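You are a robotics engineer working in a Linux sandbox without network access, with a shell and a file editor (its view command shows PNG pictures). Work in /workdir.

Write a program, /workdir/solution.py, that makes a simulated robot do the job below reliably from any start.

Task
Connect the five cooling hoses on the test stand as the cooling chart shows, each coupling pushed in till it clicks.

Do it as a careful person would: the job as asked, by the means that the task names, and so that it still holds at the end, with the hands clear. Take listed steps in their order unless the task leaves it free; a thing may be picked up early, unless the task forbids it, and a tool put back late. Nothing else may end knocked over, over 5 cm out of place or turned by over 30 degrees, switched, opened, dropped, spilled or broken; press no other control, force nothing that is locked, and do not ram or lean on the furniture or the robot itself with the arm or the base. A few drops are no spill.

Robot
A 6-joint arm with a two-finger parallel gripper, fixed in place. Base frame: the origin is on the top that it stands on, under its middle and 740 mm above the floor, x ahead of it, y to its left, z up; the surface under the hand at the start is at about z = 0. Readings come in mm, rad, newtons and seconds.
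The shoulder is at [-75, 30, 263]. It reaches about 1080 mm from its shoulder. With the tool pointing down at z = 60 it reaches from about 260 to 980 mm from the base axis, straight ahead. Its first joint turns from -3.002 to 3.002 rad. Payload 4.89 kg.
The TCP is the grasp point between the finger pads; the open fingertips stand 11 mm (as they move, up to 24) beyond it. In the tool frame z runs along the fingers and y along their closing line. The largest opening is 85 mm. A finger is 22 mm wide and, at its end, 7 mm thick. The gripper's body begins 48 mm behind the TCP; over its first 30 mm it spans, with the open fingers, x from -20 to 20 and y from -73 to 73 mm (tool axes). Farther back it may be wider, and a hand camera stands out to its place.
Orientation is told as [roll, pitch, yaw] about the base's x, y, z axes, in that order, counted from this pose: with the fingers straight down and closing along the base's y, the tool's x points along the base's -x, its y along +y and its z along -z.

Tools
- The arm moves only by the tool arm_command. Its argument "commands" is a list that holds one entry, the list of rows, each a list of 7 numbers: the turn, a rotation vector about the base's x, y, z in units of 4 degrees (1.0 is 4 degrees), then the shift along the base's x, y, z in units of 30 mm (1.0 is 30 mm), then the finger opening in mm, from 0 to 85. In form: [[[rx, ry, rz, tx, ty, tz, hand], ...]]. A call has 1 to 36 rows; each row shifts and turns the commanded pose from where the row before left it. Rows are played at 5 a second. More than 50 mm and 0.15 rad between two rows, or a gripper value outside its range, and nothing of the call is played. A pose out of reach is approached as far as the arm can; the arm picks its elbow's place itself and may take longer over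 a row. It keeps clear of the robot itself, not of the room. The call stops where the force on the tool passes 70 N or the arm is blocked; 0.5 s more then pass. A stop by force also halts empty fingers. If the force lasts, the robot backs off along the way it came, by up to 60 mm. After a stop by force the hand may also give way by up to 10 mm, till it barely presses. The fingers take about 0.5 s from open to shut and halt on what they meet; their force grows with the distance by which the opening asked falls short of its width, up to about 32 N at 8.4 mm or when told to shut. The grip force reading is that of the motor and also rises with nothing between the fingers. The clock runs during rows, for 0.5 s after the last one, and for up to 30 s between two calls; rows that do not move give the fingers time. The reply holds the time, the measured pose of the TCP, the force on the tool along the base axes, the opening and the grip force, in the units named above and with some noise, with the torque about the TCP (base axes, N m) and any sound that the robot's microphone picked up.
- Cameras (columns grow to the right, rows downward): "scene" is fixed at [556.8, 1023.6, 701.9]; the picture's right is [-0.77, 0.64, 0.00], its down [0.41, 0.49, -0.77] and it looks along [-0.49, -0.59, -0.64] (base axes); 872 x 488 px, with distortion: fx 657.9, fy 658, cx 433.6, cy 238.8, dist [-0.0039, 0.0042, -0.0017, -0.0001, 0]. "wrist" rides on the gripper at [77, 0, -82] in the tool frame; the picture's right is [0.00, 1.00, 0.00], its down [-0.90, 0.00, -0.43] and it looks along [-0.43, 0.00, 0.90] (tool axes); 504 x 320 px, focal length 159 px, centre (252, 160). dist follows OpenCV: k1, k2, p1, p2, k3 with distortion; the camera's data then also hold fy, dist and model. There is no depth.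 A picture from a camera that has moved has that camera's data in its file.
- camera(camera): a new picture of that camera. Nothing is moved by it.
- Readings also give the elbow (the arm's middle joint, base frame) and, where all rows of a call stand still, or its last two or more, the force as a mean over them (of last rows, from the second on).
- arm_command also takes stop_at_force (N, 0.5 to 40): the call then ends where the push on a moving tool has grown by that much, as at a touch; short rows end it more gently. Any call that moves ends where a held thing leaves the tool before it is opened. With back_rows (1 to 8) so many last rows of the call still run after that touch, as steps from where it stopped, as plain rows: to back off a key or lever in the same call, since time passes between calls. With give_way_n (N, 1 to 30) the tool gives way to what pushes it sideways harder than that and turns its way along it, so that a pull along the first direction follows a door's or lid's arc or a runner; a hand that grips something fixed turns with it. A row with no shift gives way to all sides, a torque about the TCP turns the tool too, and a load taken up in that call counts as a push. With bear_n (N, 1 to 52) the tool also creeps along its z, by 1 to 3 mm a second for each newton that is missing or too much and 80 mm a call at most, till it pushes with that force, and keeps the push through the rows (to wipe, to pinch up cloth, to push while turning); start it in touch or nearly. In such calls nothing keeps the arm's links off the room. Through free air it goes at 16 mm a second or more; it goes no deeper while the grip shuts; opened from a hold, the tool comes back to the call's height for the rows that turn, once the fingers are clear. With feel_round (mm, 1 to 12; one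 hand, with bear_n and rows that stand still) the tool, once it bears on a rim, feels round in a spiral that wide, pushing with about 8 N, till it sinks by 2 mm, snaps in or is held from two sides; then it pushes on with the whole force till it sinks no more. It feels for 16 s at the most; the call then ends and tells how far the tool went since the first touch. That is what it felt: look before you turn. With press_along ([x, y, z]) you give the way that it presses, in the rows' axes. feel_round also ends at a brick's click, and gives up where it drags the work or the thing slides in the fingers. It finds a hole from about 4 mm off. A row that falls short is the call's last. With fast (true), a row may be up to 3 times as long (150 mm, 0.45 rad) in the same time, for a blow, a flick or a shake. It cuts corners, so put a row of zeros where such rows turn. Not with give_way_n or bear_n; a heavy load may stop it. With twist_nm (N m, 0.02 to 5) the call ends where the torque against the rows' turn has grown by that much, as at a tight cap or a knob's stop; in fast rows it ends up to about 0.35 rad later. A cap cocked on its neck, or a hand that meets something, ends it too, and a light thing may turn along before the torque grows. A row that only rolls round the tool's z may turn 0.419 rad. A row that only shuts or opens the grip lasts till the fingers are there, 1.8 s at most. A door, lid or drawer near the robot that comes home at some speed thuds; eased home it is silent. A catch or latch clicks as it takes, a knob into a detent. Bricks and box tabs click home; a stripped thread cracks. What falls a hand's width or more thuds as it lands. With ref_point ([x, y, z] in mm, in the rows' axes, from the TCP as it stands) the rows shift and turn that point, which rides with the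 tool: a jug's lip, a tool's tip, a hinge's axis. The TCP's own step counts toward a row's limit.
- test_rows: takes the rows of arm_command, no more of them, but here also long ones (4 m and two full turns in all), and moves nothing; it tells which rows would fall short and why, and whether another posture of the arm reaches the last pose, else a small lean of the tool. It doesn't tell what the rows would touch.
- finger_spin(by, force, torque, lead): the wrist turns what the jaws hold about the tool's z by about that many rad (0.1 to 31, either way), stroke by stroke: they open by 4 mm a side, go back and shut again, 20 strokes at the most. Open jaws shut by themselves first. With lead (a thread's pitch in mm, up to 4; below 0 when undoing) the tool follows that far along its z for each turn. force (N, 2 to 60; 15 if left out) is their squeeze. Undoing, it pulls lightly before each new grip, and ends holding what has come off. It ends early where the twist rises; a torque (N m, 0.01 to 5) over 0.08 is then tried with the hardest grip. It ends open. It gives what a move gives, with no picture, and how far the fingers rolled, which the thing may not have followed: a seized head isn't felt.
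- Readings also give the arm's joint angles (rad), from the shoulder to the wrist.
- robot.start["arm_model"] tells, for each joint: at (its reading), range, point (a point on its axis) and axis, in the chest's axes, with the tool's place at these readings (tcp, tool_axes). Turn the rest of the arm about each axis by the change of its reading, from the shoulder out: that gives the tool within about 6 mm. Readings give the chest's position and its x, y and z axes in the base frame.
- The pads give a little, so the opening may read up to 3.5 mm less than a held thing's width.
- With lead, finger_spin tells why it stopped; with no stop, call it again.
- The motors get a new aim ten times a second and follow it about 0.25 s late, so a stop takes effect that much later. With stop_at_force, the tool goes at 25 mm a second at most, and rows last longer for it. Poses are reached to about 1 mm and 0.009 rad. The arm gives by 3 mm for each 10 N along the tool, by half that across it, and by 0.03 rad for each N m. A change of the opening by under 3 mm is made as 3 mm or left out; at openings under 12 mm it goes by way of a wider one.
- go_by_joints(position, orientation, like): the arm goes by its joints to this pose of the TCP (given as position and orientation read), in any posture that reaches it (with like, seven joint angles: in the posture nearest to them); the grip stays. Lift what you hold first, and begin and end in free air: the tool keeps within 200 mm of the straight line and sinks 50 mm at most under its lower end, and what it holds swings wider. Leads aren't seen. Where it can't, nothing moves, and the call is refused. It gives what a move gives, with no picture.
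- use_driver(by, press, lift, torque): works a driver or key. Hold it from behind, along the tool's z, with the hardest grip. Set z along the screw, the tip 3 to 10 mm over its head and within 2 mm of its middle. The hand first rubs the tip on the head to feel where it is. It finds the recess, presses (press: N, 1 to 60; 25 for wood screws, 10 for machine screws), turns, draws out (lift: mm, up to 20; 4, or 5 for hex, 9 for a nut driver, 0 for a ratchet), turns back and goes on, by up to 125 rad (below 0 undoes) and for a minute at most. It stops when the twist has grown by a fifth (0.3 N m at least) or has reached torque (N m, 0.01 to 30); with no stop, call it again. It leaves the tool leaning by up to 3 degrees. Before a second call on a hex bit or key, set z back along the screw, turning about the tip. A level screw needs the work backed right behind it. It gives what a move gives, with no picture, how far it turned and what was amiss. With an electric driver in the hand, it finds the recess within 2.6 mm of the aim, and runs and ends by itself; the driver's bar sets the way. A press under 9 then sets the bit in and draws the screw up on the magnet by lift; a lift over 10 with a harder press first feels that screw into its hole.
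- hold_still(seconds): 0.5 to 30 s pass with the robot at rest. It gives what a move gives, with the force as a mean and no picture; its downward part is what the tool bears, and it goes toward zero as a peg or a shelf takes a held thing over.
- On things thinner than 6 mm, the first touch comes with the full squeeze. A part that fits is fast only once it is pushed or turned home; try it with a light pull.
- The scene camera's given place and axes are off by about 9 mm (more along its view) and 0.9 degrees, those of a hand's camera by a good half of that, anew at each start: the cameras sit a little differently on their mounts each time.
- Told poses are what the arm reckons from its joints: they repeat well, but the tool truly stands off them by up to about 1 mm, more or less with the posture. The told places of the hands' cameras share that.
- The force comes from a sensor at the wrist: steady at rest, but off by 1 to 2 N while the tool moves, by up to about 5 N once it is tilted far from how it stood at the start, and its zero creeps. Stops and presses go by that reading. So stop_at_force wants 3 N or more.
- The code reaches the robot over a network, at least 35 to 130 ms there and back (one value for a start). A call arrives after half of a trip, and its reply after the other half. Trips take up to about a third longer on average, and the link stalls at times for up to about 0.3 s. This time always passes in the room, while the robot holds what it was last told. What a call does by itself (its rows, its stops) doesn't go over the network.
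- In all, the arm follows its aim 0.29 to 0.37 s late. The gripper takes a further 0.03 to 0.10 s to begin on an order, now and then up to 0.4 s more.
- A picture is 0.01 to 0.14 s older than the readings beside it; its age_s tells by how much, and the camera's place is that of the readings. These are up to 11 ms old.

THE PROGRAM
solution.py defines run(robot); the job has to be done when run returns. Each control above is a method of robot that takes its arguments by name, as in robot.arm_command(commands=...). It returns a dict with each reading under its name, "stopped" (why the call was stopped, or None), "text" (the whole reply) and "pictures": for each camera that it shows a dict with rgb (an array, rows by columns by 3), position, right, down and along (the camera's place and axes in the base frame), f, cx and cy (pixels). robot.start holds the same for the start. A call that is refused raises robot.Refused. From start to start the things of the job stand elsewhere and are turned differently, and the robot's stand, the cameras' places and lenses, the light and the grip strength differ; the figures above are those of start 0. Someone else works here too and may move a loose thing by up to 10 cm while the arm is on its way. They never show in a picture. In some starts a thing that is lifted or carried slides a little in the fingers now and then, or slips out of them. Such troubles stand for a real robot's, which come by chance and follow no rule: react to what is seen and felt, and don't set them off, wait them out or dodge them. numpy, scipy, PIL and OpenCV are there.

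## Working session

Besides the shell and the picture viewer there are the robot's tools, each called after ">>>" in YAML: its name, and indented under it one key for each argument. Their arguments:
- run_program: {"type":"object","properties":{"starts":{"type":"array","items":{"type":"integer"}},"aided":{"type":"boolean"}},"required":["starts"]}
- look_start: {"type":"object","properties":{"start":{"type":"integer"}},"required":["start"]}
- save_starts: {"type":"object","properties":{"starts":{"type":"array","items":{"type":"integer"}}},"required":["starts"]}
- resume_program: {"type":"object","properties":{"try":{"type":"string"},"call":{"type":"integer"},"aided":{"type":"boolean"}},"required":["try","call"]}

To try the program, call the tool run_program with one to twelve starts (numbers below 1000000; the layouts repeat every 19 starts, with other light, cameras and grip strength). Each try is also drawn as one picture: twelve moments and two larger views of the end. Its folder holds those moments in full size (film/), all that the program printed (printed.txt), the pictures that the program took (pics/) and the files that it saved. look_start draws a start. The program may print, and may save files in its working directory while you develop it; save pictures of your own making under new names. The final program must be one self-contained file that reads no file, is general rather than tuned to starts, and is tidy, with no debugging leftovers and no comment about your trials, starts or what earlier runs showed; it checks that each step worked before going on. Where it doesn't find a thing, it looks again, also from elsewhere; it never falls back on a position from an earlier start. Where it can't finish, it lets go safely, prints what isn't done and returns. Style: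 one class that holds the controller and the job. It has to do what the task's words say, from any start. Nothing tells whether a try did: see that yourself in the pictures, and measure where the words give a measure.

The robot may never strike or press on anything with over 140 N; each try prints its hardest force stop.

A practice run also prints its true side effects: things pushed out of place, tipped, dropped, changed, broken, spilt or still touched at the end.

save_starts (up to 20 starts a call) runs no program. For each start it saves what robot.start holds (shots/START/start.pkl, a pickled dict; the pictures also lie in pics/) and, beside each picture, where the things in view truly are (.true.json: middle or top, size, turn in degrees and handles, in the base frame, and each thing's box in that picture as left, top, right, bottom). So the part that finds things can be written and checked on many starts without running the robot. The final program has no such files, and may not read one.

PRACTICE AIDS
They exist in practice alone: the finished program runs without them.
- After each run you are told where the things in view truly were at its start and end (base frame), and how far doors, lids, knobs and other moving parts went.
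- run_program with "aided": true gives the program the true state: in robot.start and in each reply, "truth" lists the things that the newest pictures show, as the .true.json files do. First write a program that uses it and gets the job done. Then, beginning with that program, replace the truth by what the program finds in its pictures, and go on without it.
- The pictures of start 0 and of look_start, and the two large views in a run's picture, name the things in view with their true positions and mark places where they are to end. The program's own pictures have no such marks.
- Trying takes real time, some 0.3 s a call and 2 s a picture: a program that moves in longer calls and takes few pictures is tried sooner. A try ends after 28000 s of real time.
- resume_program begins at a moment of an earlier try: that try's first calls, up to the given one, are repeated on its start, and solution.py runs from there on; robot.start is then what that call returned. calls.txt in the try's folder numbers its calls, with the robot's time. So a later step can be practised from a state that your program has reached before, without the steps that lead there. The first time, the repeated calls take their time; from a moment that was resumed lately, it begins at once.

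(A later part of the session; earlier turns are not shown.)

```bash
cd /workdir && ls && wc -l src/* dev/*.py && cat build.sh && cat src/00_head.py src/10_arm.py
```

```text
build.sh
dev
pics
runs
shots
solution.py
src
start0
v
   180 src/00_head.py
   288 src/10_arm.py
   230 src/20_see.py
   100 src/25_chart.py
   326 src/30_find.py
   325 src/40_hand.py
   168 src/90_job.py
    60 dev/base.py
    13 dev/c1.py
    11 dev/c2.py
    41 dev/c3.py
    11 dev/c4.py
    13 dev/c5.py
    10 dev/c6.py
    14 dev/c7.py
    47 dev/cal0.py
  1617 dev/core.py
     8 dev/d1.py
    26 dev/d2.py
     9 dev/d3.py
    21 dev/d4.py
     9 dev/d5.py
     8 dev/d6.py
    14 dev/d7.py
    10 dev/d8.py
    11 dev/d9.py
    25 dev/m1.py
     8 dev/m2.py
    17 dev/m3.py
    24 dev/mk.py
    11 dev/off.py
    19 dev/rp.py
    11 dev/t1.py
    21 dev/u.py
    16 dev/viz.py
    51 dev/wrap.py
  3773 total
#!/bin/bash
cd /workdir
cat src/*.py > dev/core.py
if [ "$1" = final ]; then grep -v '#DBG' dev/core.py > solution.py; else cat dev/core.py dev/wrap.py > solution.py; fi
python3 -m py_compile solution.py && rm -rf __pycache__
"""Plugs the five cooling hoses into the test stand as its chart shows.

Lengths are in mm and angles in rad. A pose is a pair (position, rotation) of the TCP in the base frame. The stand
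frame has s along the row of ports, t across it toward the chart and z up; its origin lies under the first port.
"""
from types import SimpleNamespace as Record

import cv2
import numpy as np
from scipy import ndimage, optimize, sparse, spatial
from scipy.spatial.transform import Rotation

UP = np.array([0.0, 0.0, 1.0])
TOOL_DOWN = np.diag([-1.0, 1.0, -1.0])
WIDE = 85.0

# The stand: five blocks with two upright ports each, on a plate. Boxes are (s0, s1, t0, t1, z0, z1).
PORT_S = np.array([94.0 * (k // 2) + 42.0 * (k % 2) for k in range(10)])
PORT_Z = 45.5
PORT_NAMES = ("UPPER OUT", "UPPER IN", "LOWER IN", "LOWER OUT", "WATER FLOW", "WATER RETURN",
              "INVERTER IN", "INVERTER OUT", "METER IN", "METER OUT")
BLOCK_RGB = ((170, 80, 45), (170, 80, 45), (165, 125, 45), (60, 64, 62), (160, 160, 160))
STAND_BOXES = ([(-36, 454, -60, 50, 0, 10)] + [(s - 21, s + 63, -33, 25, 10, 45) for s in PORT_S[::2]]
               + [(12, 30, 25, 45, 10, 62), (106, 124, 25, 45, 10, 62), (182, 236, 25, 46, 18, 34),
                  (265, 341, 25, 43, 10, 43)])
WARM_PARTS = (1, 2, 3, 6, 7, 8)

# The chart: a leaning board whose diagram has one coloured dot for each port, in the order of the stand.
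CHART_SIZE = (420.0, 300.0)
CHART_LEANS = np.radians([60, 68, 76])
CHART_MIDDLE = np.array([[0.0, 130.0]])
CHART_DOTS = np.column_stack([(PORT_S - PORT_S.mean()) * 0.857, np.full(10, 181.0)])
CHART_KEYS = np.array([(-178.0, v) for v in (110, 88, 66, 44, 21)])

# The robot's own mounting plate, column and camera post, as boxes in the base frame.
MOUNT_BOXES = ((-120, 150, -215, 125, 70, 100), (-15, 135, -75, 75, 100, 330), (-110, -55, -195, -140, 100, 700),
               (-85, 85, -85, 85, 0, 70))

# The housings of shoulder and elbow end in balls beside the plane of the arm: (how far to its left, radius).
SHOULDER_BALL, ELBOW_BALL = (158.0, 60.0), (147.0, 55.0)

# A coupling along its axis, from the middle of its sleeve toward its tip: (from, to, radius).
STUB, SLEEVE, NUT, STEM = (-22.0, -9.0, 3.6), (-9.0, 9.0, 7.5), (9.0, 23.0, 8.2), (23.0, 35.5, 3.5)
SEATED = 23.0
HOSE_RADIUS = 3.6
HOSE_LENGTH = {"blue": 324.0, "yellow": 274.0, "green": 324.0, "white": 254.0, "red": 324.0}
COLOURS = tuple(HOSE_LENGTH)
BRASS = len(COLOURS)

# A hose that hangs from a coupling leaning by HANG_LEAN has its free tip this far aside, and this much less than its
# length below.
HANG_LEAN, HANG_OUT, HANG_SHORT = 0.9, 130.0, 48.0

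# Where a tip feels for a port's bore, in turn: (away from the hand, sideways).
POKES = ((0.8, 0), (3.3, 0), (-1.7, 0), (5.8, 0), (-4.2, 0), (2, 2.3), (2, -2.3), (-0.6, 2.3), (-0.6, -2.3),
         (8.3, 0), (-6.7, 0))

# The part of the bench, in the stand frame, on which hoses are looked for, the pitch of the grid that covers it, and
# the t of the wall behind it.
BENCH = (-160, 620, -236, 340, 0, 240)
VOXEL = 4.0
WALL = 465.0

# How many setbacks one hose may have before it is left.
PATIENCE = 7


def unit(v):
    v = np.asarray(v, float)
    return v / np.maximum(np.linalg.norm(v, axis=-1, keepdims=True), 1e-9)


def turn(vector):
    return Rotation.from_rotvec(vector).as_matrix()


def turn_between(a, b):
    return Rotation.from_matrix(b @ a.T).as_rotvec()


def axes(z, x):
    """The rotation whose z axis is z and whose x axis is as near to x as can be."""
    z = unit(z)
    x = unit(x - z * np.dot(x, z))
    return np.column_stack([x, np.cross(z, x), z])


def heading(azimuth, elevation=0.0):
    level = np.cos(elevation)
    return np.stack(np.broadcast_arrays(np.cos(azimuth) * level, np.sin(azimuth) * level, np.sin(elevation)), -1)


def shifted(pose, offset):
    return pose[0] + offset, pose[1]


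def backed_off(pose, distance):
    return shifted(pose, -distance * pose[1][:, 2])


def raised_to(pose, height):
    return shifted(pose, UP * max(height - pose[0][2], 0.0))


def ramp(value, low, high):
    return np.clip((value - low) / (high - low), 0.0, 1.0)


def lattice(*ranges):
    return np.stack(np.meshgrid(*ranges, indexing="ij"), -1).reshape(-1, len(ranges))


def box_skin(box, pitch):
    """Points on the top and the sides of a box."""
    low, high = np.array(box[::2], float), np.array(box[1::2], float)
    points = lattice(*[np.linspace(a, b, int(np.ceil((b - a) / pitch)) + 1) for a, b in zip(low, high)])
    return points[(points == high).any(1) | (points[:, :2] == low[:2]).any(1)]


def balls(points, radius):
    return np.column_stack([points, np.broadcast_to(radius, len(points))])


def within(things, centre, reach):
    return things[np.linalg.norm(things[:, :3] - centre, axis=1) < reach]


def arch(start, end, length):
    """Points on a hose of this length that leaves two places straight up."""
    share = np.linspace(0, 1, 48)[:, None]
    for handle in range(20, 260, 6):
        points = (start + (end - start) * share ** 2 * (3 - 2 * share) + UP * handle * 3 * share * (1 - share))
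        if np.linalg.norm(np.diff(points, axis=0), axis=1).sum() > length:
            break
    return points


def coupling_balls(centre, axis):
    return balls(centre + np.outer([-4, 1, 6, 11, 16, 20, 27, 32], axis), [8, 8, 8, 8.5, 8.5, 8.5, 3.5, 3.5])


class Setback(Exception):
    """A step did not work out; it may be tried again."""


class HoseJob:
    """The arm's controller and the job of connecting the hoses."""

    def __init__(self, robot):
        self.robot = robot
        self.heard = ""
        self.note(robot.start)
        self.aim = (self.position, self.rotation)
        self.came = []
        self.opening = WIDE
        self.arm = self.measure_arm(robot.start["arm_model"])
        self.pan_range = (-np.pi, np.pi)

        self.lens_fault = np.zeros(6)
        self.balance = np.ones(3, np.float32)
        camera = self.make_view(robot.start["pictures"]["wrist"])
        self.camera_on_tool = (self.rotation.T @ (camera.position - self.position), self.rotation.T @ camera.rotation)

        self.stand = None
        self.chart = None
        self.chart_home = None
        self.edge = BENCH[2]
        self.mount = np.vstack([balls(box_skin(box, 18), 14.0) for box in MOUNT_BOXES])
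        self.fixtures = self.mount

        self.circuit = {}
        self.plugged = {}
        self.lines = {colour: np.zeros((0, 3)) for colour in COLOURS}
        self.ends = []
        self.free_end = {}
        self.held = None
        self.way_back = []
        self.working_on = []
        self.setbacks = dict.fromkeys(COLOURS, 0)
        self.tried = []
    # ---------------------------------------------------------------- the arm

    def note(self, reply):
        self.position = np.array(reply["position"], float)
        self.rotation = Rotation.from_euler("xyz", reply["orientation"]).as_matrix() @ TOOL_DOWN
        self.joints = np.delete(np.array(reply["joint angles"], float), 2)
        self.force = np.array(reply["force"], float)
        self.width = float(reply["width"])
        self.heard += "".join(line for line in reply["text"].splitlines() if line.startswith("heard"))

    def measure_arm(self, model):
        point, axis = np.array(model["point"], float), np.array(model["axis"], float)
        left = axis[1]
        reach = abs(np.dot(np.array(model["tcp"]) - point[5], axis[6]))
        centre = np.array(model["tcp"]) - axis[6] * reach
        return Record(
            shoulder=point[0] + np.array(self.robot.start["chest position"], float),
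            side=np.dot(centre - point[0], left),
            upper=np.linalg.norm(np.cross(point[3] - point[1], left)),
            fore=np.linalg.norm(np.cross(point[4] - point[3], left)),
            wrist=abs(np.dot(centre - point[4], axis[5])),
            hand=reach,
            limits=np.delete(np.array(model["range"], float), 2, axis=0))

    def solve(self, pose):
        """The joint angles for a pose and balls that cover wrist, forearm and elbow, or None if it is out of reach."""
        position, rotation = pose
        arm, tool = self.arm, rotation[:, 2]
        centre = position - arm.hand * tool
        offset = centre - arm.shoulder
        radius = np.hypot(offset[0], offset[1])
        if radius < arm.side + 40:
            return None
        pan = np.arctan2(offset[1], offset[0]) - np.arcsin(arm.side / radius)
        out, left = heading(pan), heading(pan + np.pi / 2)
        bend = np.arccos(np.clip(tool @ left, -1, 1))
        pitch = np.arctan2(-tool @ out, -tool[2])
        link = np.sin(pitch) * UP - np.cos(pitch) * out
        wrist = centre + arm.wrist * link
        ahead, above = (wrist - arm.shoulder) @ out, wrist[2] - arm.shoulder[2]
        cosine = (ahead ** 2 + above ** 2 - arm.upper ** 2 - arm.fore ** 2) / (2 * arm.upper * arm.fore)
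        if abs(cosine) > 0.97 or np.sin(bend) < 0.2:
            return None
        elbow = np.arccos(cosine)
        lift = np.arctan2(ahead, above) - np.arctan2(arm.fore * np.sin(elbow), arm.upper + arm.fore * cosine)
        roll = np.arctan2(np.cross(link, rotation[:, 0]) @ tool, link @ rotation[:, 0])
        joints = np.array([pan, lift, elbow, (lift + elbow - pitch + 1.3) % (2 * np.pi) - 1.3, bend, roll])
        if (joints < arm.limits[:, 0] + 0.06).any() or (joints > arm.limits[:, 1] - 0.06).any():
            return None
        root = wrist - arm.side * left
        knee = arm.shoulder + arm.upper * (np.cos(lift) * UP + np.sin(lift) * out)
        chain = [np.linspace(centre - 20 * link, wrist, 4), np.linspace(wrist, root - 20 * left, 4),
                 np.linspace(root, knee, 8)]
        return joints, np.vstack([balls(np.vstack(chain), 42.0), [*(knee + ELBOW_BALL[0] * left), ELBOW_BALL[1]]])

    @staticmethod
    def rotation_at(joints):
        pan, lift, elbow, nod, bend, roll = joints
        return (turn(UP * pan) @ turn([0, lift + elbow - nod, 0]) @ turn([np.pi / 2 - bend, 0, 0])
                @ turn(-UP * roll) @ TOOL_DOWN)

    @staticmethod
    def hand_boxes(opening):
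        """The y > 0 half of the hand as boxes (x0, x1, y0, y1, z0, z1) in the tool frame; the pad comes first."""
        y = opening / 2
        z = -77.5 + np.sqrt(57.5 ** 2 - (y - 5.7) ** 2)
        boxes = [(-11, 11, y, y + 7, z + 6, z + 44), (-7.5, 7.5, y + 6, y + 13.5, z, z + 37.5),
                 (-13.5, 13.5, y + 1, y + 14, z - 6, z + 7), (-13.5, 13.5, y + 7, y + 31, z - 13, z + 1),
                 (-20, 20, 0, 42, -105, -50), (-37, 37, 0, 37, -280, -85), (-55, -30, 0, 17, -121, -84),
                 (62, 97, 0, 22, -118, -83), (30, 70, 0, 15, -125, -97)]
        for a, b in np.linspace((y + 25.5, z - 6.5), (58 + opening / 18, -63 - opening / 3.6), 4)[1:]:
            boxes.append((-15, 15, a - 11, a + 6, b - 7, b + 9))
        for a, b in np.linspace((y + 7.5, z), (13.2, -77.5), 4)[1:3]:
            boxes.append((-19.5, 19.5, a - 7, a + 7, b - 10, b + 10))
        return np.array(boxes, float)

    def gap(self, pose, boxes, obstacles):
        """The least distance from the hand to any of these balls; below zero they overlap."""
        local = (obstacles[:, :3] - pose[0]) @ pose[1]
        local[:, 1] = np.abs(local[:, 1])
        reach = obstacles[:, 3] + 25
        near = ((local > boxes[:, ::2].min(0) - reach[:, None]) & (local < boxes[:, 1::2].max(0) + reach[:, None]))
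        near = near.all(1)
        if not near.any():
            return 25.0
        local = local[near, None]
        out = np.maximum(boxes[:, ::2] - local, local - boxes[:, 1::2])
        distance = np.linalg.norm(np.maximum(out, 0), axis=2) + np.minimum(out.max(2), 0)
        return min(25.0, (distance.min(1) - obstacles[near, 3]).min())

    @staticmethod
    def heights(pose, boxes):
        """How high the lowest corner of each of the hand's boxes is over the table."""
        x, y, z = pose[1][2]
        return (pose[0][2] + np.minimum(x * boxes[:, 0], x * boxes[:, 1]) - abs(y) * boxes[:, 3]
                + np.minimum(z * boxes[:, 4], z * boxes[:, 5]))

    def passable(self, poses, margin=8.0, floor=25.0, obstacles=None, opening=None):
        """Whether the arm can follow these poses in one posture with room to spare."""
        obstacles = self.obstacles() if obstacles is None else obstacles
        opening = max(self.opening, 16.0) if opening is None else opening
        boxes, before = self.hand_boxes(opening), None
        for pose in poses:
            posture = self.solve(pose)
            if posture is None or (before is not None and np.abs(posture[0] - before).max() > 0.6):
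                return False
            before, links = posture
            if not self.pan_range[0] < before[0] < self.pan_range[1] or self.heights(pose, boxes).min() < floor:
                return False
            _, t, z = self.on_stand(links[:, :3]).T
            if (t + links[:, 3]).max() > WALL - 12 or (z - links[:, 3] < np.where(t > self.edge - 45, 18, 0)).any():
                return False
            low = links[z < 330]
            if len(low) and (spatial.distance.cdist(low[:, :3], obstacles[:, :3]) - obstacles[:, 3]).min() < 50:
                return False
            if self.gap(pose, boxes, obstacles) < margin:
                return False
        return True

    @staticmethod
    def line(start, end, step=40.0, angle=0.13, about=(0, 0, 0)):
        """Poses from start to end, along which the tool's point `about` goes straight."""
        swing = turn_between(start[1], end[1])
        a, b = start[0] + start[1] @ about, end[0] + end[1] @ about
        count = int(np.ceil(max(np.linalg.norm(b - a) / step, np.linalg.norm(swing) / angle, 1e-3)))
        rotations = [turn(swing * k / count) @ start[1] for k in range(1, count + 1)]
        return [(a + (b - a) * k / count - r @ about, r) for k, r in enumerate(rotations, 1)]

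    def polyline(self, poses, **options):
        return [pose for a, b in zip(poses, poses[1:]) for pose in self.line(a, b, **options)]

    def swing(self, start, end):
        """Poses along a straight line, turned the way that the joints take, so that none passes its limit."""
        a, b = self.solve(start), self.solve(end)
        if a is None or b is None:
            return self.line(start, end)
        count = int(np.ceil(max(np.linalg.norm(end[0] - start[0]) / 40, np.abs(b[0] - a[0]).max() / 0.12, 1)))
        shares = np.arange(1, count + 1) / count
        return [(start[0] + (end[0] - start[0]) * k, self.rotation_at(a[0] + (b[0] - a[0]) * k)) for k in shares]

    def rows(self, poses):
        """The command that takes the tool from its present aim through these poses."""
        rows = [[*np.degrees(turn_between(a[1], b[1])) / 4, *(b[0] - a[0]) / 30, self.opening]
                for a, b in zip([self.aim] + poses, poses)]
        return [np.array(rows).tolist()]

    def reachable(self, poses, hop=False):
        """Asks the robot's own controller whether it would follow these poses; with hop, from a way above the first."""
        if hop:
            above = [raised_to(pose, 300) for pose in (self.aim, poses[0])]
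            poses = above[:1] + self.swing(*above) + poses
        every = int(np.ceil(len(poses) / 34))
        try:
            reply = self.robot.test_rows(commands=self.rows(poses[::-1][::every][::-1]))
        except self.robot.Refused:
            return False
        return "every row is in reach" in reply["text"]

    def play(self, poses, **options):
        """Moves through the poses, noting the way it came; returns why the arm stopped early, or None."""
        poses = self.polyline([self.aim] + list(poses), step=48.0, angle=0.145)
        self.came = [self.aim]
        while poses:
            part, poses = poses[:36], poses[36:]
            try:
                reply = self.robot.arm_command(commands=self.rows(part), **options)
            except self.robot.Refused as refusal:
                return str(refusal)
            self.note(reply)
            misses = [np.linalg.norm(p - self.position) + 100 * np.linalg.norm(turn_between(r, self.rotation))
                      for p, r in part]
            if reply["stopped"] or "out of reach" in reply["text"]:
                self.came += part[:int(np.argmin(misses))]
                self.aim = (self.position, self.rotation)
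                return reply["stopped"] or "it fell short"
            self.came += part
            self.aim = part[-1]
        return None

    def move(self, poses, **options):
        """Moves through free air; if the arm is stopped on the way, it comes back and the move fails."""
        stopped = self.play(poses, **options)
        slip, twist = self.position - self.aim[0], turn_between(self.aim[1], self.rotation)
        if stopped or np.linalg.norm(slip) > 4 or np.linalg.norm(twist) > 0.04:
            self.play(self.came[::-1])
            self.aim = (self.position, self.rotation)
            raise Setback(f"a move ended early ({stopped or 'it fell short'})")
        self.aim = (self.aim[0] + 0.3 * slip, turn(0.3 * twist) @ self.aim[1])

    def feel(self, goal, step, force):
        """Goes straight toward a pose in short rows till something is felt; returns how far short of it that was."""
        start = self.aim
        if not self.play(self.line(start, goal, step=step), stop_at_force=force):
            return 0.0
        way = unit(goal[0] - start[0])
        self.aim = (start[0] + way * ((self.position - start[0]) @ way), goal[1])
        return float(np.linalg.norm(goal[0] - self.aim[0]))

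    def set_opening(self, opening):
        self.opening = float(opening)
        self.play([self.aim])

    def route(self, goal, but=None):
        """A clear way for the hand from here to a pose, or None."""
        start, obstacles = self.aim, self.obstacles(but)
        if not self.passable([goal], obstacles=obstacles):
            return None
        boxes = self.hand_boxes(max(self.opening, 16.0))
        margin = min(8.0, self.gap(start, boxes, obstacles) - 1)
        floor = min(25.0, self.heights(start, boxes).min() - 1)
        for height in (0, 220, 300, 380, 460):
            for back in (0, 60):
                leave, enter = backed_off(start, back), backed_off(goal, back)
                first, last = raised_to(leave, height), raised_to(enter, height)
                poses = (self.polyline([start, leave, first]) + self.swing(first, last)
                         + self.polyline([last, enter, goal]))
                poses = [b for a, b in zip([start] + poses, poses) if self.apart(a, b)] or [goal]
                if self.passable(poses, margin, floor, obstacles) and self.reachable(poses):
                    return poses
        return None

    @staticmethod
    def apart(a, b):
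        return np.linalg.norm(a[0] - b[0]) > 0.05 or np.abs(a[1] - b[1]).max() > 1e-3

    def travel(self, goal, but=None):
        """Brings the hand to rest at a pose if there is a clear way; tells whether there was."""
        poses = self.route(goal, but)
        if poses is not None:
            self.move(poses + poses[-1:])
        return poses is not None

    # ---------------------------------------------------------------- what is in the way

    def world(self, points):
        """From the stand frame to the base frame."""
        return np.asarray(points, float) @ self.stand.rotation.T + self.stand.origin

    def on_stand(self, points):
        return (np.asarray(points, float) - self.stand.origin) @ self.stand.rotation

    def port(self, number):
        return self.world([PORT_S[number], 0, self.stand.top])

    def front(self):
        return -self.stand.rotation[:, 1]

    def update_fixtures(self):
        """Covers the robot's mount, the stand and the chart with balls; an unseen chart may be anywhere behind."""
        parts = [self.mount] + [balls(self.world(box_skin(box, 6)), 0.0) for box in STAND_BOXES]
        if self.chart is None:
            parts.append(balls(self.world(box_skin((-40, 520, 150, WALL, 0, 260), 20)), 15.0))
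        else:
            width, height = CHART_SIZE
            face = lattice(np.linspace(-width / 2, width / 2, 36), np.linspace(0, height, 26))
            parts.append(balls(self.chart_points(self.chart, face), 7.0 + face[:, 1] / 40))
        self.fixtures = np.vstack(parts)

    def solids(self):
        """What must not be touched: the fixtures and the couplings that are home."""
        return np.vstack([self.fixtures] + [coupling_balls(self.port(k) + UP * SEATED, -UP) for k in self.plugged])

    def loose_things(self, but=None, whole=False):
        """The hoses and loose couplings as last seen, leaving out one coupling and its hose, next to it or whole."""
        parts = [np.zeros((0, 4))]
        for colour, points in self.lines.items():
            if but is not None and colour == but.colour:
                points = points[np.linalg.norm(points - but.centre, axis=1) > (np.inf if whole else 38)]
            parts.append(balls(points, HOSE_RADIUS))
        for end in self.ends:
            if but is None or np.linalg.norm(end.centre - but.centre) > 11:
                parts.append(coupling_balls(end.centre, end.axis))
        return np.vstack(parts)

    def arches(self, but=None):
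        """Roughly where the hoses rise that have been plugged in, with a margin."""
        parts = [np.zeros((0, 4))]
        for colour, ports in self.circuit.items():
            feet = [self.port(number) + UP * (SEATED + 9) for number in ports if number in self.plugged]
            if len(feet) == 1 and colour in self.free_end and but is None:
                feet.append(self.free_end[colour] + UP * 45)
            if len(feet) == 2:
                points = arch(*feet, HOSE_LENGTH[colour] - 18)
                parts.append(balls(points, 4 + 20 * ramp(points[:, 2], 70, 150)))
        return np.vstack(parts)

    def obstacles(self, but=None):
        return np.vstack([self.solids(), self.loose_things(but), self.arches(but)])
```

```bash
cd /workdir && cat src/20_see.py src/25_chart.py
```

```text
    # ---------------------------------------------------------------- pictures

    def make_view(self, picture, wrist=True):
        rgb = np.asarray(picture["rgb"])
        told = np.column_stack([picture["right"], picture["down"], picture["along"]]).astype(float)
        view = Record(rgb=rgb, wrist=wrist, told=(np.array(picture["position"], float), told), focal=picture["f"],
                      centre=np.array([picture["cx"], picture["cy"]], float) - 0.5, maps=None,
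                      tool=(self.position, self.rotation), free=np.ones(rgb.shape[:2], np.float32))
        self.place_camera(view, self.lens_fault if wrist else np.zeros(6))
        if wrist:
            self.mask_hand(view)
        return view

    @staticmethod
    def place_camera(view, fault):
        view.position = view.told[0] + view.told[1] @ fault[:3]
        view.rotation = view.told[1] @ turn(fault[3:])

    def mask_hand(self, view):
        boxes = self.hand_boxes(self.width)
        for box in boxes[boxes[:, 5] > -80]:
            corners = lattice(box[:2], box[2:4], np.maximum(box[4:], -75))
            for side in (1, -1):
                pixels, _ = self.project(view, corners * (1, side, 1) @ self.rotation.T + self.position)
                cv2.fillConvexPoly(view.free, cv2.convexHull(np.round(pixels).astype(np.int32)), 0.0)

    def snap(self, camera="wrist"):
        return self.make_view(self.robot.camera(camera=camera)["pictures"][camera], camera == "wrist")

    @staticmethod
    def project(view, points):
        local = (points - view.position) @ view.rotation
        depth = local[..., 2]
        pixels = local[..., :2] / np.maximum(depth, 1.0)[..., None] * view.focal + view.centre
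        return np.clip(pixels, -5000, 5000), depth

    def sample(self, view, image, points):
        """The values of an image where these points appear; zero outside it."""
        pixels = self.project(view, points)[0].astype(np.float32)
        flat = pixels.reshape(-1, 2)
        padded = np.vstack([flat, np.zeros((-len(flat) % 256, 2), np.float32)]).reshape(-1, 256, 2)
        values = cv2.remap(image, padded, None, cv2.INTER_LINEAR, borderMode=cv2.BORDER_CONSTANT)
        return values.reshape((-1,) + image.shape[2:])[:len(flat)].reshape(pixels.shape[:-1] + image.shape[2:])

    def camera_pose(self, target, azimuth, elevation, distance, above=0.15):
        """The tool pose that shows a point from a direction; azimuth 0 is the stand's front.

        The point appears `above` rad over the picture's middle, clear of the fingers.
        """
        place, axes_on_tool = self.camera_on_tool
        azimuth += self.stand.yaw - np.pi / 2
        along = -heading(azimuth, elevation + above)
        camera = axes(along, heading(azimuth + np.pi / 2))
        rotation = camera @ axes_on_tool.T
        return target + distance * heading(azimuth, elevation) - rotation @ place, rotation

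    def look(self, target, choices):
        """Takes a picture of a point from the first of these (azimuth, elevation, distance) that the arm can take."""
        for azimuth, elevation, distance in choices:
            if self.travel(self.camera_pose(target, np.radians(azimuth), np.radians(elevation), distance)):
                return self.snap()
        return None

    def look_at(self, s, t, azimuth, elevation, distance, z=0.0):
        """A picture of a place in the stand frame, from about this direction, or None."""
        return self.look(self.world([s, t, z]),
                         [(azimuth * share, elevation + tilt, distance + back) for back in (0, 40, 90)
                          for share, tilt in ((1, 0), (1, -10 if elevation > 60 else 10), (0.5, 0))])

    def look_round(self, places):
        """Pictures of all these places that the arm can show."""
        self.opening = WIDE
        return [view for view in (self.look_at(*place) for place in places) if view is not None]

    # ---------------------------------------------------------------- finding the stand

    @staticmethod
    def tones(rgb):
        """Redness, yellowness and lightness, none of which changes its pattern with the exposure."""
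        r, g, b = np.moveaxis(np.log(rgb.astype(np.float32) + 12), -1, 0)
        return np.stack([1.5 * (r - g), g - b, 0.6 * g], -1)

    def stand_pattern(self, pitch):
        s, t = np.meshgrid(np.arange(-21, 439, 1.0), np.arange(-33, 25, 1.0))
        rgb = np.full(s.shape + (3,), 70.0, np.float32)
        for block, colour in enumerate(BLOCK_RGB):
            rgb[np.abs(s - 94 * block - 21) < 42] = colour
        across = np.abs(s[..., None] - PORT_S).min(-1)
        rgb[(across < 18.5) & (np.abs(t + 24.5) < 6.5)] = 190
        rgb[np.hypot(across, t) < 9] = 130
        rgb[np.hypot(across, t) < 4] = 30
        return self.tones(cv2.resize(rgb, None, fx=1 / pitch, fy=1 / pitch, interpolation=cv2.INTER_AREA))

    def match_stand(self, view, middle, span, yaws, pitch):
        """Slides the pattern of the blocks over a top view; returns the best likeness and the stand's pose."""
        pattern, image = self.stand_pattern(pitch), self.tones(cv2.GaussianBlur(view.rgb, (0, 0), 0.8))
        s, t = np.arange(-span - 230, span + 230, pitch), np.arange(-span - 30, span + 30, pitch)
        plane = np.stack(np.broadcast_arrays(s[None], t[:, None], 0.0), -1)
        best = (-1.0, None)
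        for yaw in yaws:
            rotation = turn(UP * yaw)
            points = plane @ rotation.T + (middle[0], middle[1], PORT_Z)
            pixels = self.project(view, points)[0].astype(np.float32)
            top = cv2.remap(image, pixels, None, cv2.INTER_LINEAR, borderMode=cv2.BORDER_REPLICATE)
            likeness = cv2.matchTemplate(top, pattern, cv2.TM_CCOEFF_NORMED)
            _, score, _, (column, row) = cv2.minMaxLoc(likeness)
            if score > best[0]:
                corner = points[row, column] * (1, 1, 0)
                best = (score, self.stand_at(corner + rotation @ (21.5 - pitch / 2, 33.5 - pitch / 2, 0), yaw))
        return best

    @staticmethod
    def stand_at(origin, yaw, top=PORT_Z):
        return Record(origin=np.array([origin[0], origin[1], 0.0]), yaw=yaw, rotation=turn(UP * yaw), top=top)

    def spot_stand(self, view):
        """Takes the stand's pose from a picture that shows most of it; tells whether it did."""
        ahead = view.position + view.rotation[:, 2] * min(view.position[2] / max(-view.rotation[2, 2], 0.05), 1000)
        score, stand = self.match_stand(view, ahead, 480, np.radians(np.arange(0, 360, 3)), 5.0)
        middle = stand.origin + stand.rotation[:, 0] * PORT_S.mean()
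        score, stand = self.match_stand(view, middle, 30, stand.yaw + np.radians(np.arange(-3, 3.1, 0.5)), 2.0)
        if score < 0.5:
            return False
        self.stand = stand
        self.update_fixtures()
        return True

    def find_port(self, view, centre, span):
        """The pixel of the dark bore in its bright ring near a port's supposed place, or None."""
        steps = np.arange(-span - 8, span + 8.01, 0.5)
        points = centre + np.stack(np.broadcast_arrays(steps[None], steps[:, None], 0.0), -1)
        if np.linalg.norm(centre - view.position) > 300 or self.sample(view, view.free, points).min() < 0.99:
            return None
        patch = self.sample(view, view.rgb.min(2).astype(np.float32), points)
        radius = np.hypot(*np.meshgrid(np.arange(-8, 8.01, 0.5), np.arange(-8, 8.01, 0.5))).astype(np.float32)
        likeness = cv2.matchTemplate(patch, ramp(radius, 3.5, 5.5), cv2.TM_CCOEFF_NORMED, mask=(radius <= 8) * np.float32(1))
        likeness = cv2.resize(np.nan_to_num(likeness, posinf=0, neginf=0), None, fx=5, fy=5, interpolation=cv2.INTER_CUBIC)
        _, score, _, spot = cv2.minMaxLoc(likeness)
        offset = (np.array(spot) - 2) / 10 - span
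        return self.project(view, centre + np.append(offset, 0))[0] if score > 0.7 else None

    def calibrate(self, views):
        """Solves for the stand's pose and the hand camera's true seat from the ports in several pictures."""
        def adopt(values):
            self.stand, self.lens_fault = self.stand_at(values[:2], values[2], values[3]), values[4:]
            for view in views:
                self.place_camera(view, self.lens_fault)

        def misses(values):
            adopt(values)
            ports = [self.port(number) for number in range(10)]
            pixels = [self.project(view, ports[number])[0] - pixel for view, number, pixel in sightings]
            return np.concatenate(pixels + [(values[3:] - (PORT_Z, 0, 0, 0, 0, 0, 0)) / (0.6, 20, 20, 20, 0.03, 0.03, 0.03)])

        values = np.array([*self.stand.origin[:2], self.stand.yaw, self.stand.top, *self.lens_fault])
        for span in (14, 5, 3):
            sightings = [(view, number, self.find_port(view, self.port(number), span))
                         for view in views for number in range(10)]
            sightings = [sighting for sighting in sightings if sighting[2] is not None]
            if len(sightings) < 16:
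                return False
            fit = optimize.least_squares(misses, values, loss="soft_l1", f_scale=0.5, x_scale="jac")
            values = fit.x
            adopt(values)
        self.update_fixtures()
        return np.median(np.abs(fit.fun)) < 0.5

    # ---------------------------------------------------------------- the chart

    @staticmethod
    def chart_points(places, spots):
        """Where spots (across, up) of the chart's face are when it stands at (x, y, yaw, lean)."""
        places = np.asarray(places, float)[..., None, :]
        across, back = spots[:, 0], spots[:, 1] * np.cos(places[..., 3])
        cosine, sine = np.cos(places[..., 2]), np.sin(places[..., 2])
        x, y = places[..., 0] + across * cosine - back * sine, places[..., 1] + across * sine + back * cosine
        return np.stack(np.broadcast_arrays(x, y, 4 + spots[:, 1] * np.sin(places[..., 3])), -1)

    def spot_chart(self, view):
        """Finds the chart as a pale board with colour where its keys and dots are; tells whether it did."""
        rgb = view.rgb.astype(np.float32) * self.balance
        pale = np.log(rgb.min(2) + 12)
        vivid = ramp(1 - (rgb.min(2) + 8) / (rgb.max(2) + 8), 0.35, 0.6) * ramp(rgb.max(2), 25, 60)
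        half, height = CHART_SIZE[0] / 2, CHART_SIZE[1]
        rim = np.array([(u, v, 0, side) for u in np.linspace(-190, 190, 8) for v, side in ((0, -1), (height, 1))]
                       + [(side * half, v, side, 0) for v in np.linspace(20, 280, 6) for side in (-1, 1)])
        marks = np.vstack([CHART_KEYS, CHART_DOTS])

        def likeness(places, blur):
            sigma = max(blur * view.focal / np.linalg.norm(view.position - self.world([209, 300, 130])), 0.4)
            maps = cv2.GaussianBlur(np.dstack([pale, vivid]), (0, 0), sigma)
            inside, outside = [self.chart_points(places, rim[:, :2] + rim[:, 2:] * side * (3 + blur)) for side in (-1, 1)]
            seen = self.sample(view, view.free, inside) * self.sample(view, view.free, outside) > 0.99
            edge = self.sample(view, maps, inside)[..., 0] - self.sample(view, maps, outside)[..., 0]
            colour = self.sample(view, maps, self.chart_points(places, marks))[..., 1]
            return (np.clip(edge / 0.25, -1, 1) * seen).mean(-1) + colour.mean(-1)

        spots = lattice(np.arange(-50, 470, 10), np.arange(90, 400, 10), np.radians(np.arange(-48, 49, 4)), CHART_LEANS)
        places = np.column_stack([self.world(spots[:, :3] * (1, 1, 0))[:, :2], spots[:, 2:] + (self.stand.yaw, 0)])
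        for blur, step in ((6, 4.0), (3, 1.5), (1, 0.5)):
            scores = np.concatenate([likeness(part, blur) for part in np.array_split(places, 12)])
            places = places[np.argmax(scores)] + lattice(*[np.arange(-3, 4)] * 4) * step / (1, 1, 200, 200)
        scores = likeness(places, 1)
        if scores.max() < 0.8:
            return False
        self.chart = places[np.argmax(scores)]
        self.update_fixtures()
        return True

    def read_chart(self, view):
        """Reads each port's colour off the diagram; tells whether that gave two ports for each hose."""
        patch = lattice([-2.5, 0, 2.5], [-2.5, 0, 2.5])
        rgb = view.rgb.astype(np.float32)
        paper = self.chart_points(self.chart, lattice(np.linspace(-180, 180, 25), np.linspace(10, 290, 25)))
        paper = self.sample(view, rgb, paper)
        paper = paper[(paper.min(1) > np.median(paper.min(1))) & (paper.max(1) < 250)]
        paper = np.median(paper, axis=0) if len(paper) > 20 else np.ones(3)
        names = []
        for dot in CHART_DOTS:
            points = self.chart_points(self.chart, dot + patch)
            r, g, b = np.log(np.median(self.sample(view, rgb, points), axis=0) / paper + 1e-3)
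            if self.sample(view, view.free, points).min() < 0.99:
                return False
            leads = {"blue": b - g, "green": g - max(r, b), "red": r - g - 0.2, "yellow": min(r, g) - b, "white": 0.22}
            names.append(max(leads, key=leads.get))
        if any(names.count(colour) != 2 for colour in COLOURS):
            return False
        self.circuit = {colour: [port for port, name in enumerate(names) if name == colour] for colour in COLOURS}
        return True

    # ---------------------------------------------------------------- keeping the shoulder off the chart

    def chart_views(self):
        """Pictures of the chart's face, from one direction after another."""
        self.opening = WIDE
        for choice in ((0, 35, 380), (0, 45, 420), (30, 45, 400), (-30, 45, 400), (0, 65, 400), (55, 50, 380),
                       (-55, 50, 380), (60, 65, 350), (0, 85, 350), (70, 80, 330)):
            middle = self.world([260, 280, 130]) if self.chart is None else self.chart_points(self.chart, CHART_MIDDLE)[0]
            view = self.look(middle, [choice])
            if view is not None:
                yield view

    def find_chart(self):
        return any(self.spot_chart(view) for view in self.chart_views())

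    def shoulder_gaps(self, chart, pans):
        """How far the shoulder's housing stays from the chart at these angles of the first joint."""
        width, height = CHART_SIZE
        face = self.chart_points(chart, lattice(np.linspace(-width / 2, width / 2, 43), np.linspace(150, height, 16)))
        left, radius = SHOULDER_BALL
        return np.min([spatial.distance.cdist(self.arm.shoulder + share * left * heading(pans + np.pi / 2), face).min(1)
                       for share in (0.7, 1.0)], axis=0) - radius

    def shoulder_room(self, chart):
        """The least of those gaps while the arm works round the stand."""
        x, y, _ = (self.world(lattice([-40, 470], [-330, 120], [0])) - self.arm.shoulder).T
        pans = np.arctan2(y, x) - np.arcsin(np.minimum(self.arm.side / np.hypot(x, y), 1))
        return self.shoulder_gaps(chart, np.linspace(pans.min(), pans.max(), 60)).min()

    def mind_shoulder(self):
        """Limits the first joint to the angles that it can get to without the shoulder nearing the chart."""
        pans, now = np.linspace(-np.pi, np.pi, 361), self.joints[0]
        margin = min(18, self.shoulder_gaps(self.chart, np.array([now]))[0] - 2)
        barred = pans[self.shoulder_gaps(self.chart, pans) < margin]
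        self.pan_range = (barred[barred < now].max(initial=-np.pi), barred[barred > now].min(initial=np.pi))

    def chart_grip(self, chart, side, height, tilt):
        """The pose with the pads on both faces of the chart, at its left (-1) or right (+1) edge."""
        across, up, normal = (turn(UP * chart[2]) @ turn([chart[3], 0, 0])).T
        point = self.chart_points(chart, np.array([[side * (CHART_SIZE[0] / 2 - 4), height]]))[0] - 2 * normal
        return point, axes(-np.cos(tilt) * side * across - np.sin(tilt) * up, up)

    def slide_chart(self, targets, side):
        """Takes the chart by an edge and slides it to the first of these places that the arm can; tells if it did."""
        self.opening = 40.0
        grips = [(height, tilt) for height in (80, 60, 110) for tilt in (0.5, 0.35, 0.2)]
        for target, grip in ((target, grip) for target in targets for grip in grips):
            first, last = [self.chart_grip(place, side, *grip) for place in (self.chart, target)]
            ready, clear = [shifted(pose, 72 * side * heading(place[2]))
                            for pose, place in ((first, self.chart), (last, target))]
            way = self.polyline([ready, first, last, clear])
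            if (self.passable(way, 0.0, 12.0, self.mount) and self.route(ready) is not None
                    and self.reachable(way, hop=True) and self.travel(ready)):
                break
        else:
            return False
        if self.feel(first, 5.0, 4) > 12:
            self.play([ready])
            raise Setback("the fingers did not get round the chart's edge")
        self.set_opening(0)
        if not self.play(self.line(self.aim, last, step=4.0, angle=0.02), stop_at_force=25):
            self.chart = target
            self.update_fixtures()
        self.set_opening(40)
        self.play(self.line(self.aim, shifted(self.aim, clear[0] - last[0]), step=12.0))
        return True

    def far_side(self):
        """Which way along the stand leads away from the robot."""
        return np.sign(PORT_S.mean() - self.on_stand(self.arm.shoulder)[0])

    def make_room(self):
        """Slides the chart a little away from the robot if it stands where the shoulder has to swing."""
        for _ in range(3):
            self.mind_shoulder()
            if not self.find_chart() or self.shoulder_room(self.chart) > 2:
                break
            self.mind_shoulder()
            self.chart_home = self.chart if self.chart_home is None else self.chart_home
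            skew, away = self.chart[2] - self.stand.yaw, self.far_side() * self.stand.rotation[:2, 0]
            targets = [self.chart + (*(distance * away), -share * skew, 0)
                       for distance in range(25, 150, 12) for share in (0, 0.5, 1)]
            self.dbg('make room', self.chart, self.shoulder_room(self.chart))  #DBG
            if not self.slide_chart([place for place in targets if self.shoulder_room(place) > 14], self.far_side()):
                break
        self.pan_range = (-np.pi, np.pi)
        self.dbg('room', self.chart, self.shoulder_room(self.chart))  #DBG

    def put_chart_back(self):
        """Slides the chart back to where it stood, if it had to be moved."""
        for _ in range(3):
            if self.chart_home is None or not self.find_chart():
                return
            miss = self.chart - self.chart_home
            self.dbg('chart back', miss)  #DBG
            if np.hypot(*miss[:2]) < 20 and abs(miss[2]) < 0.1:
                return
            if not self.slide_chart([self.chart_home + share * miss for share in (0, 0.25)], self.far_side()):
                raise Setback("the hand cannot get at the chart to put it back")
            self.mind_shoulder()
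```

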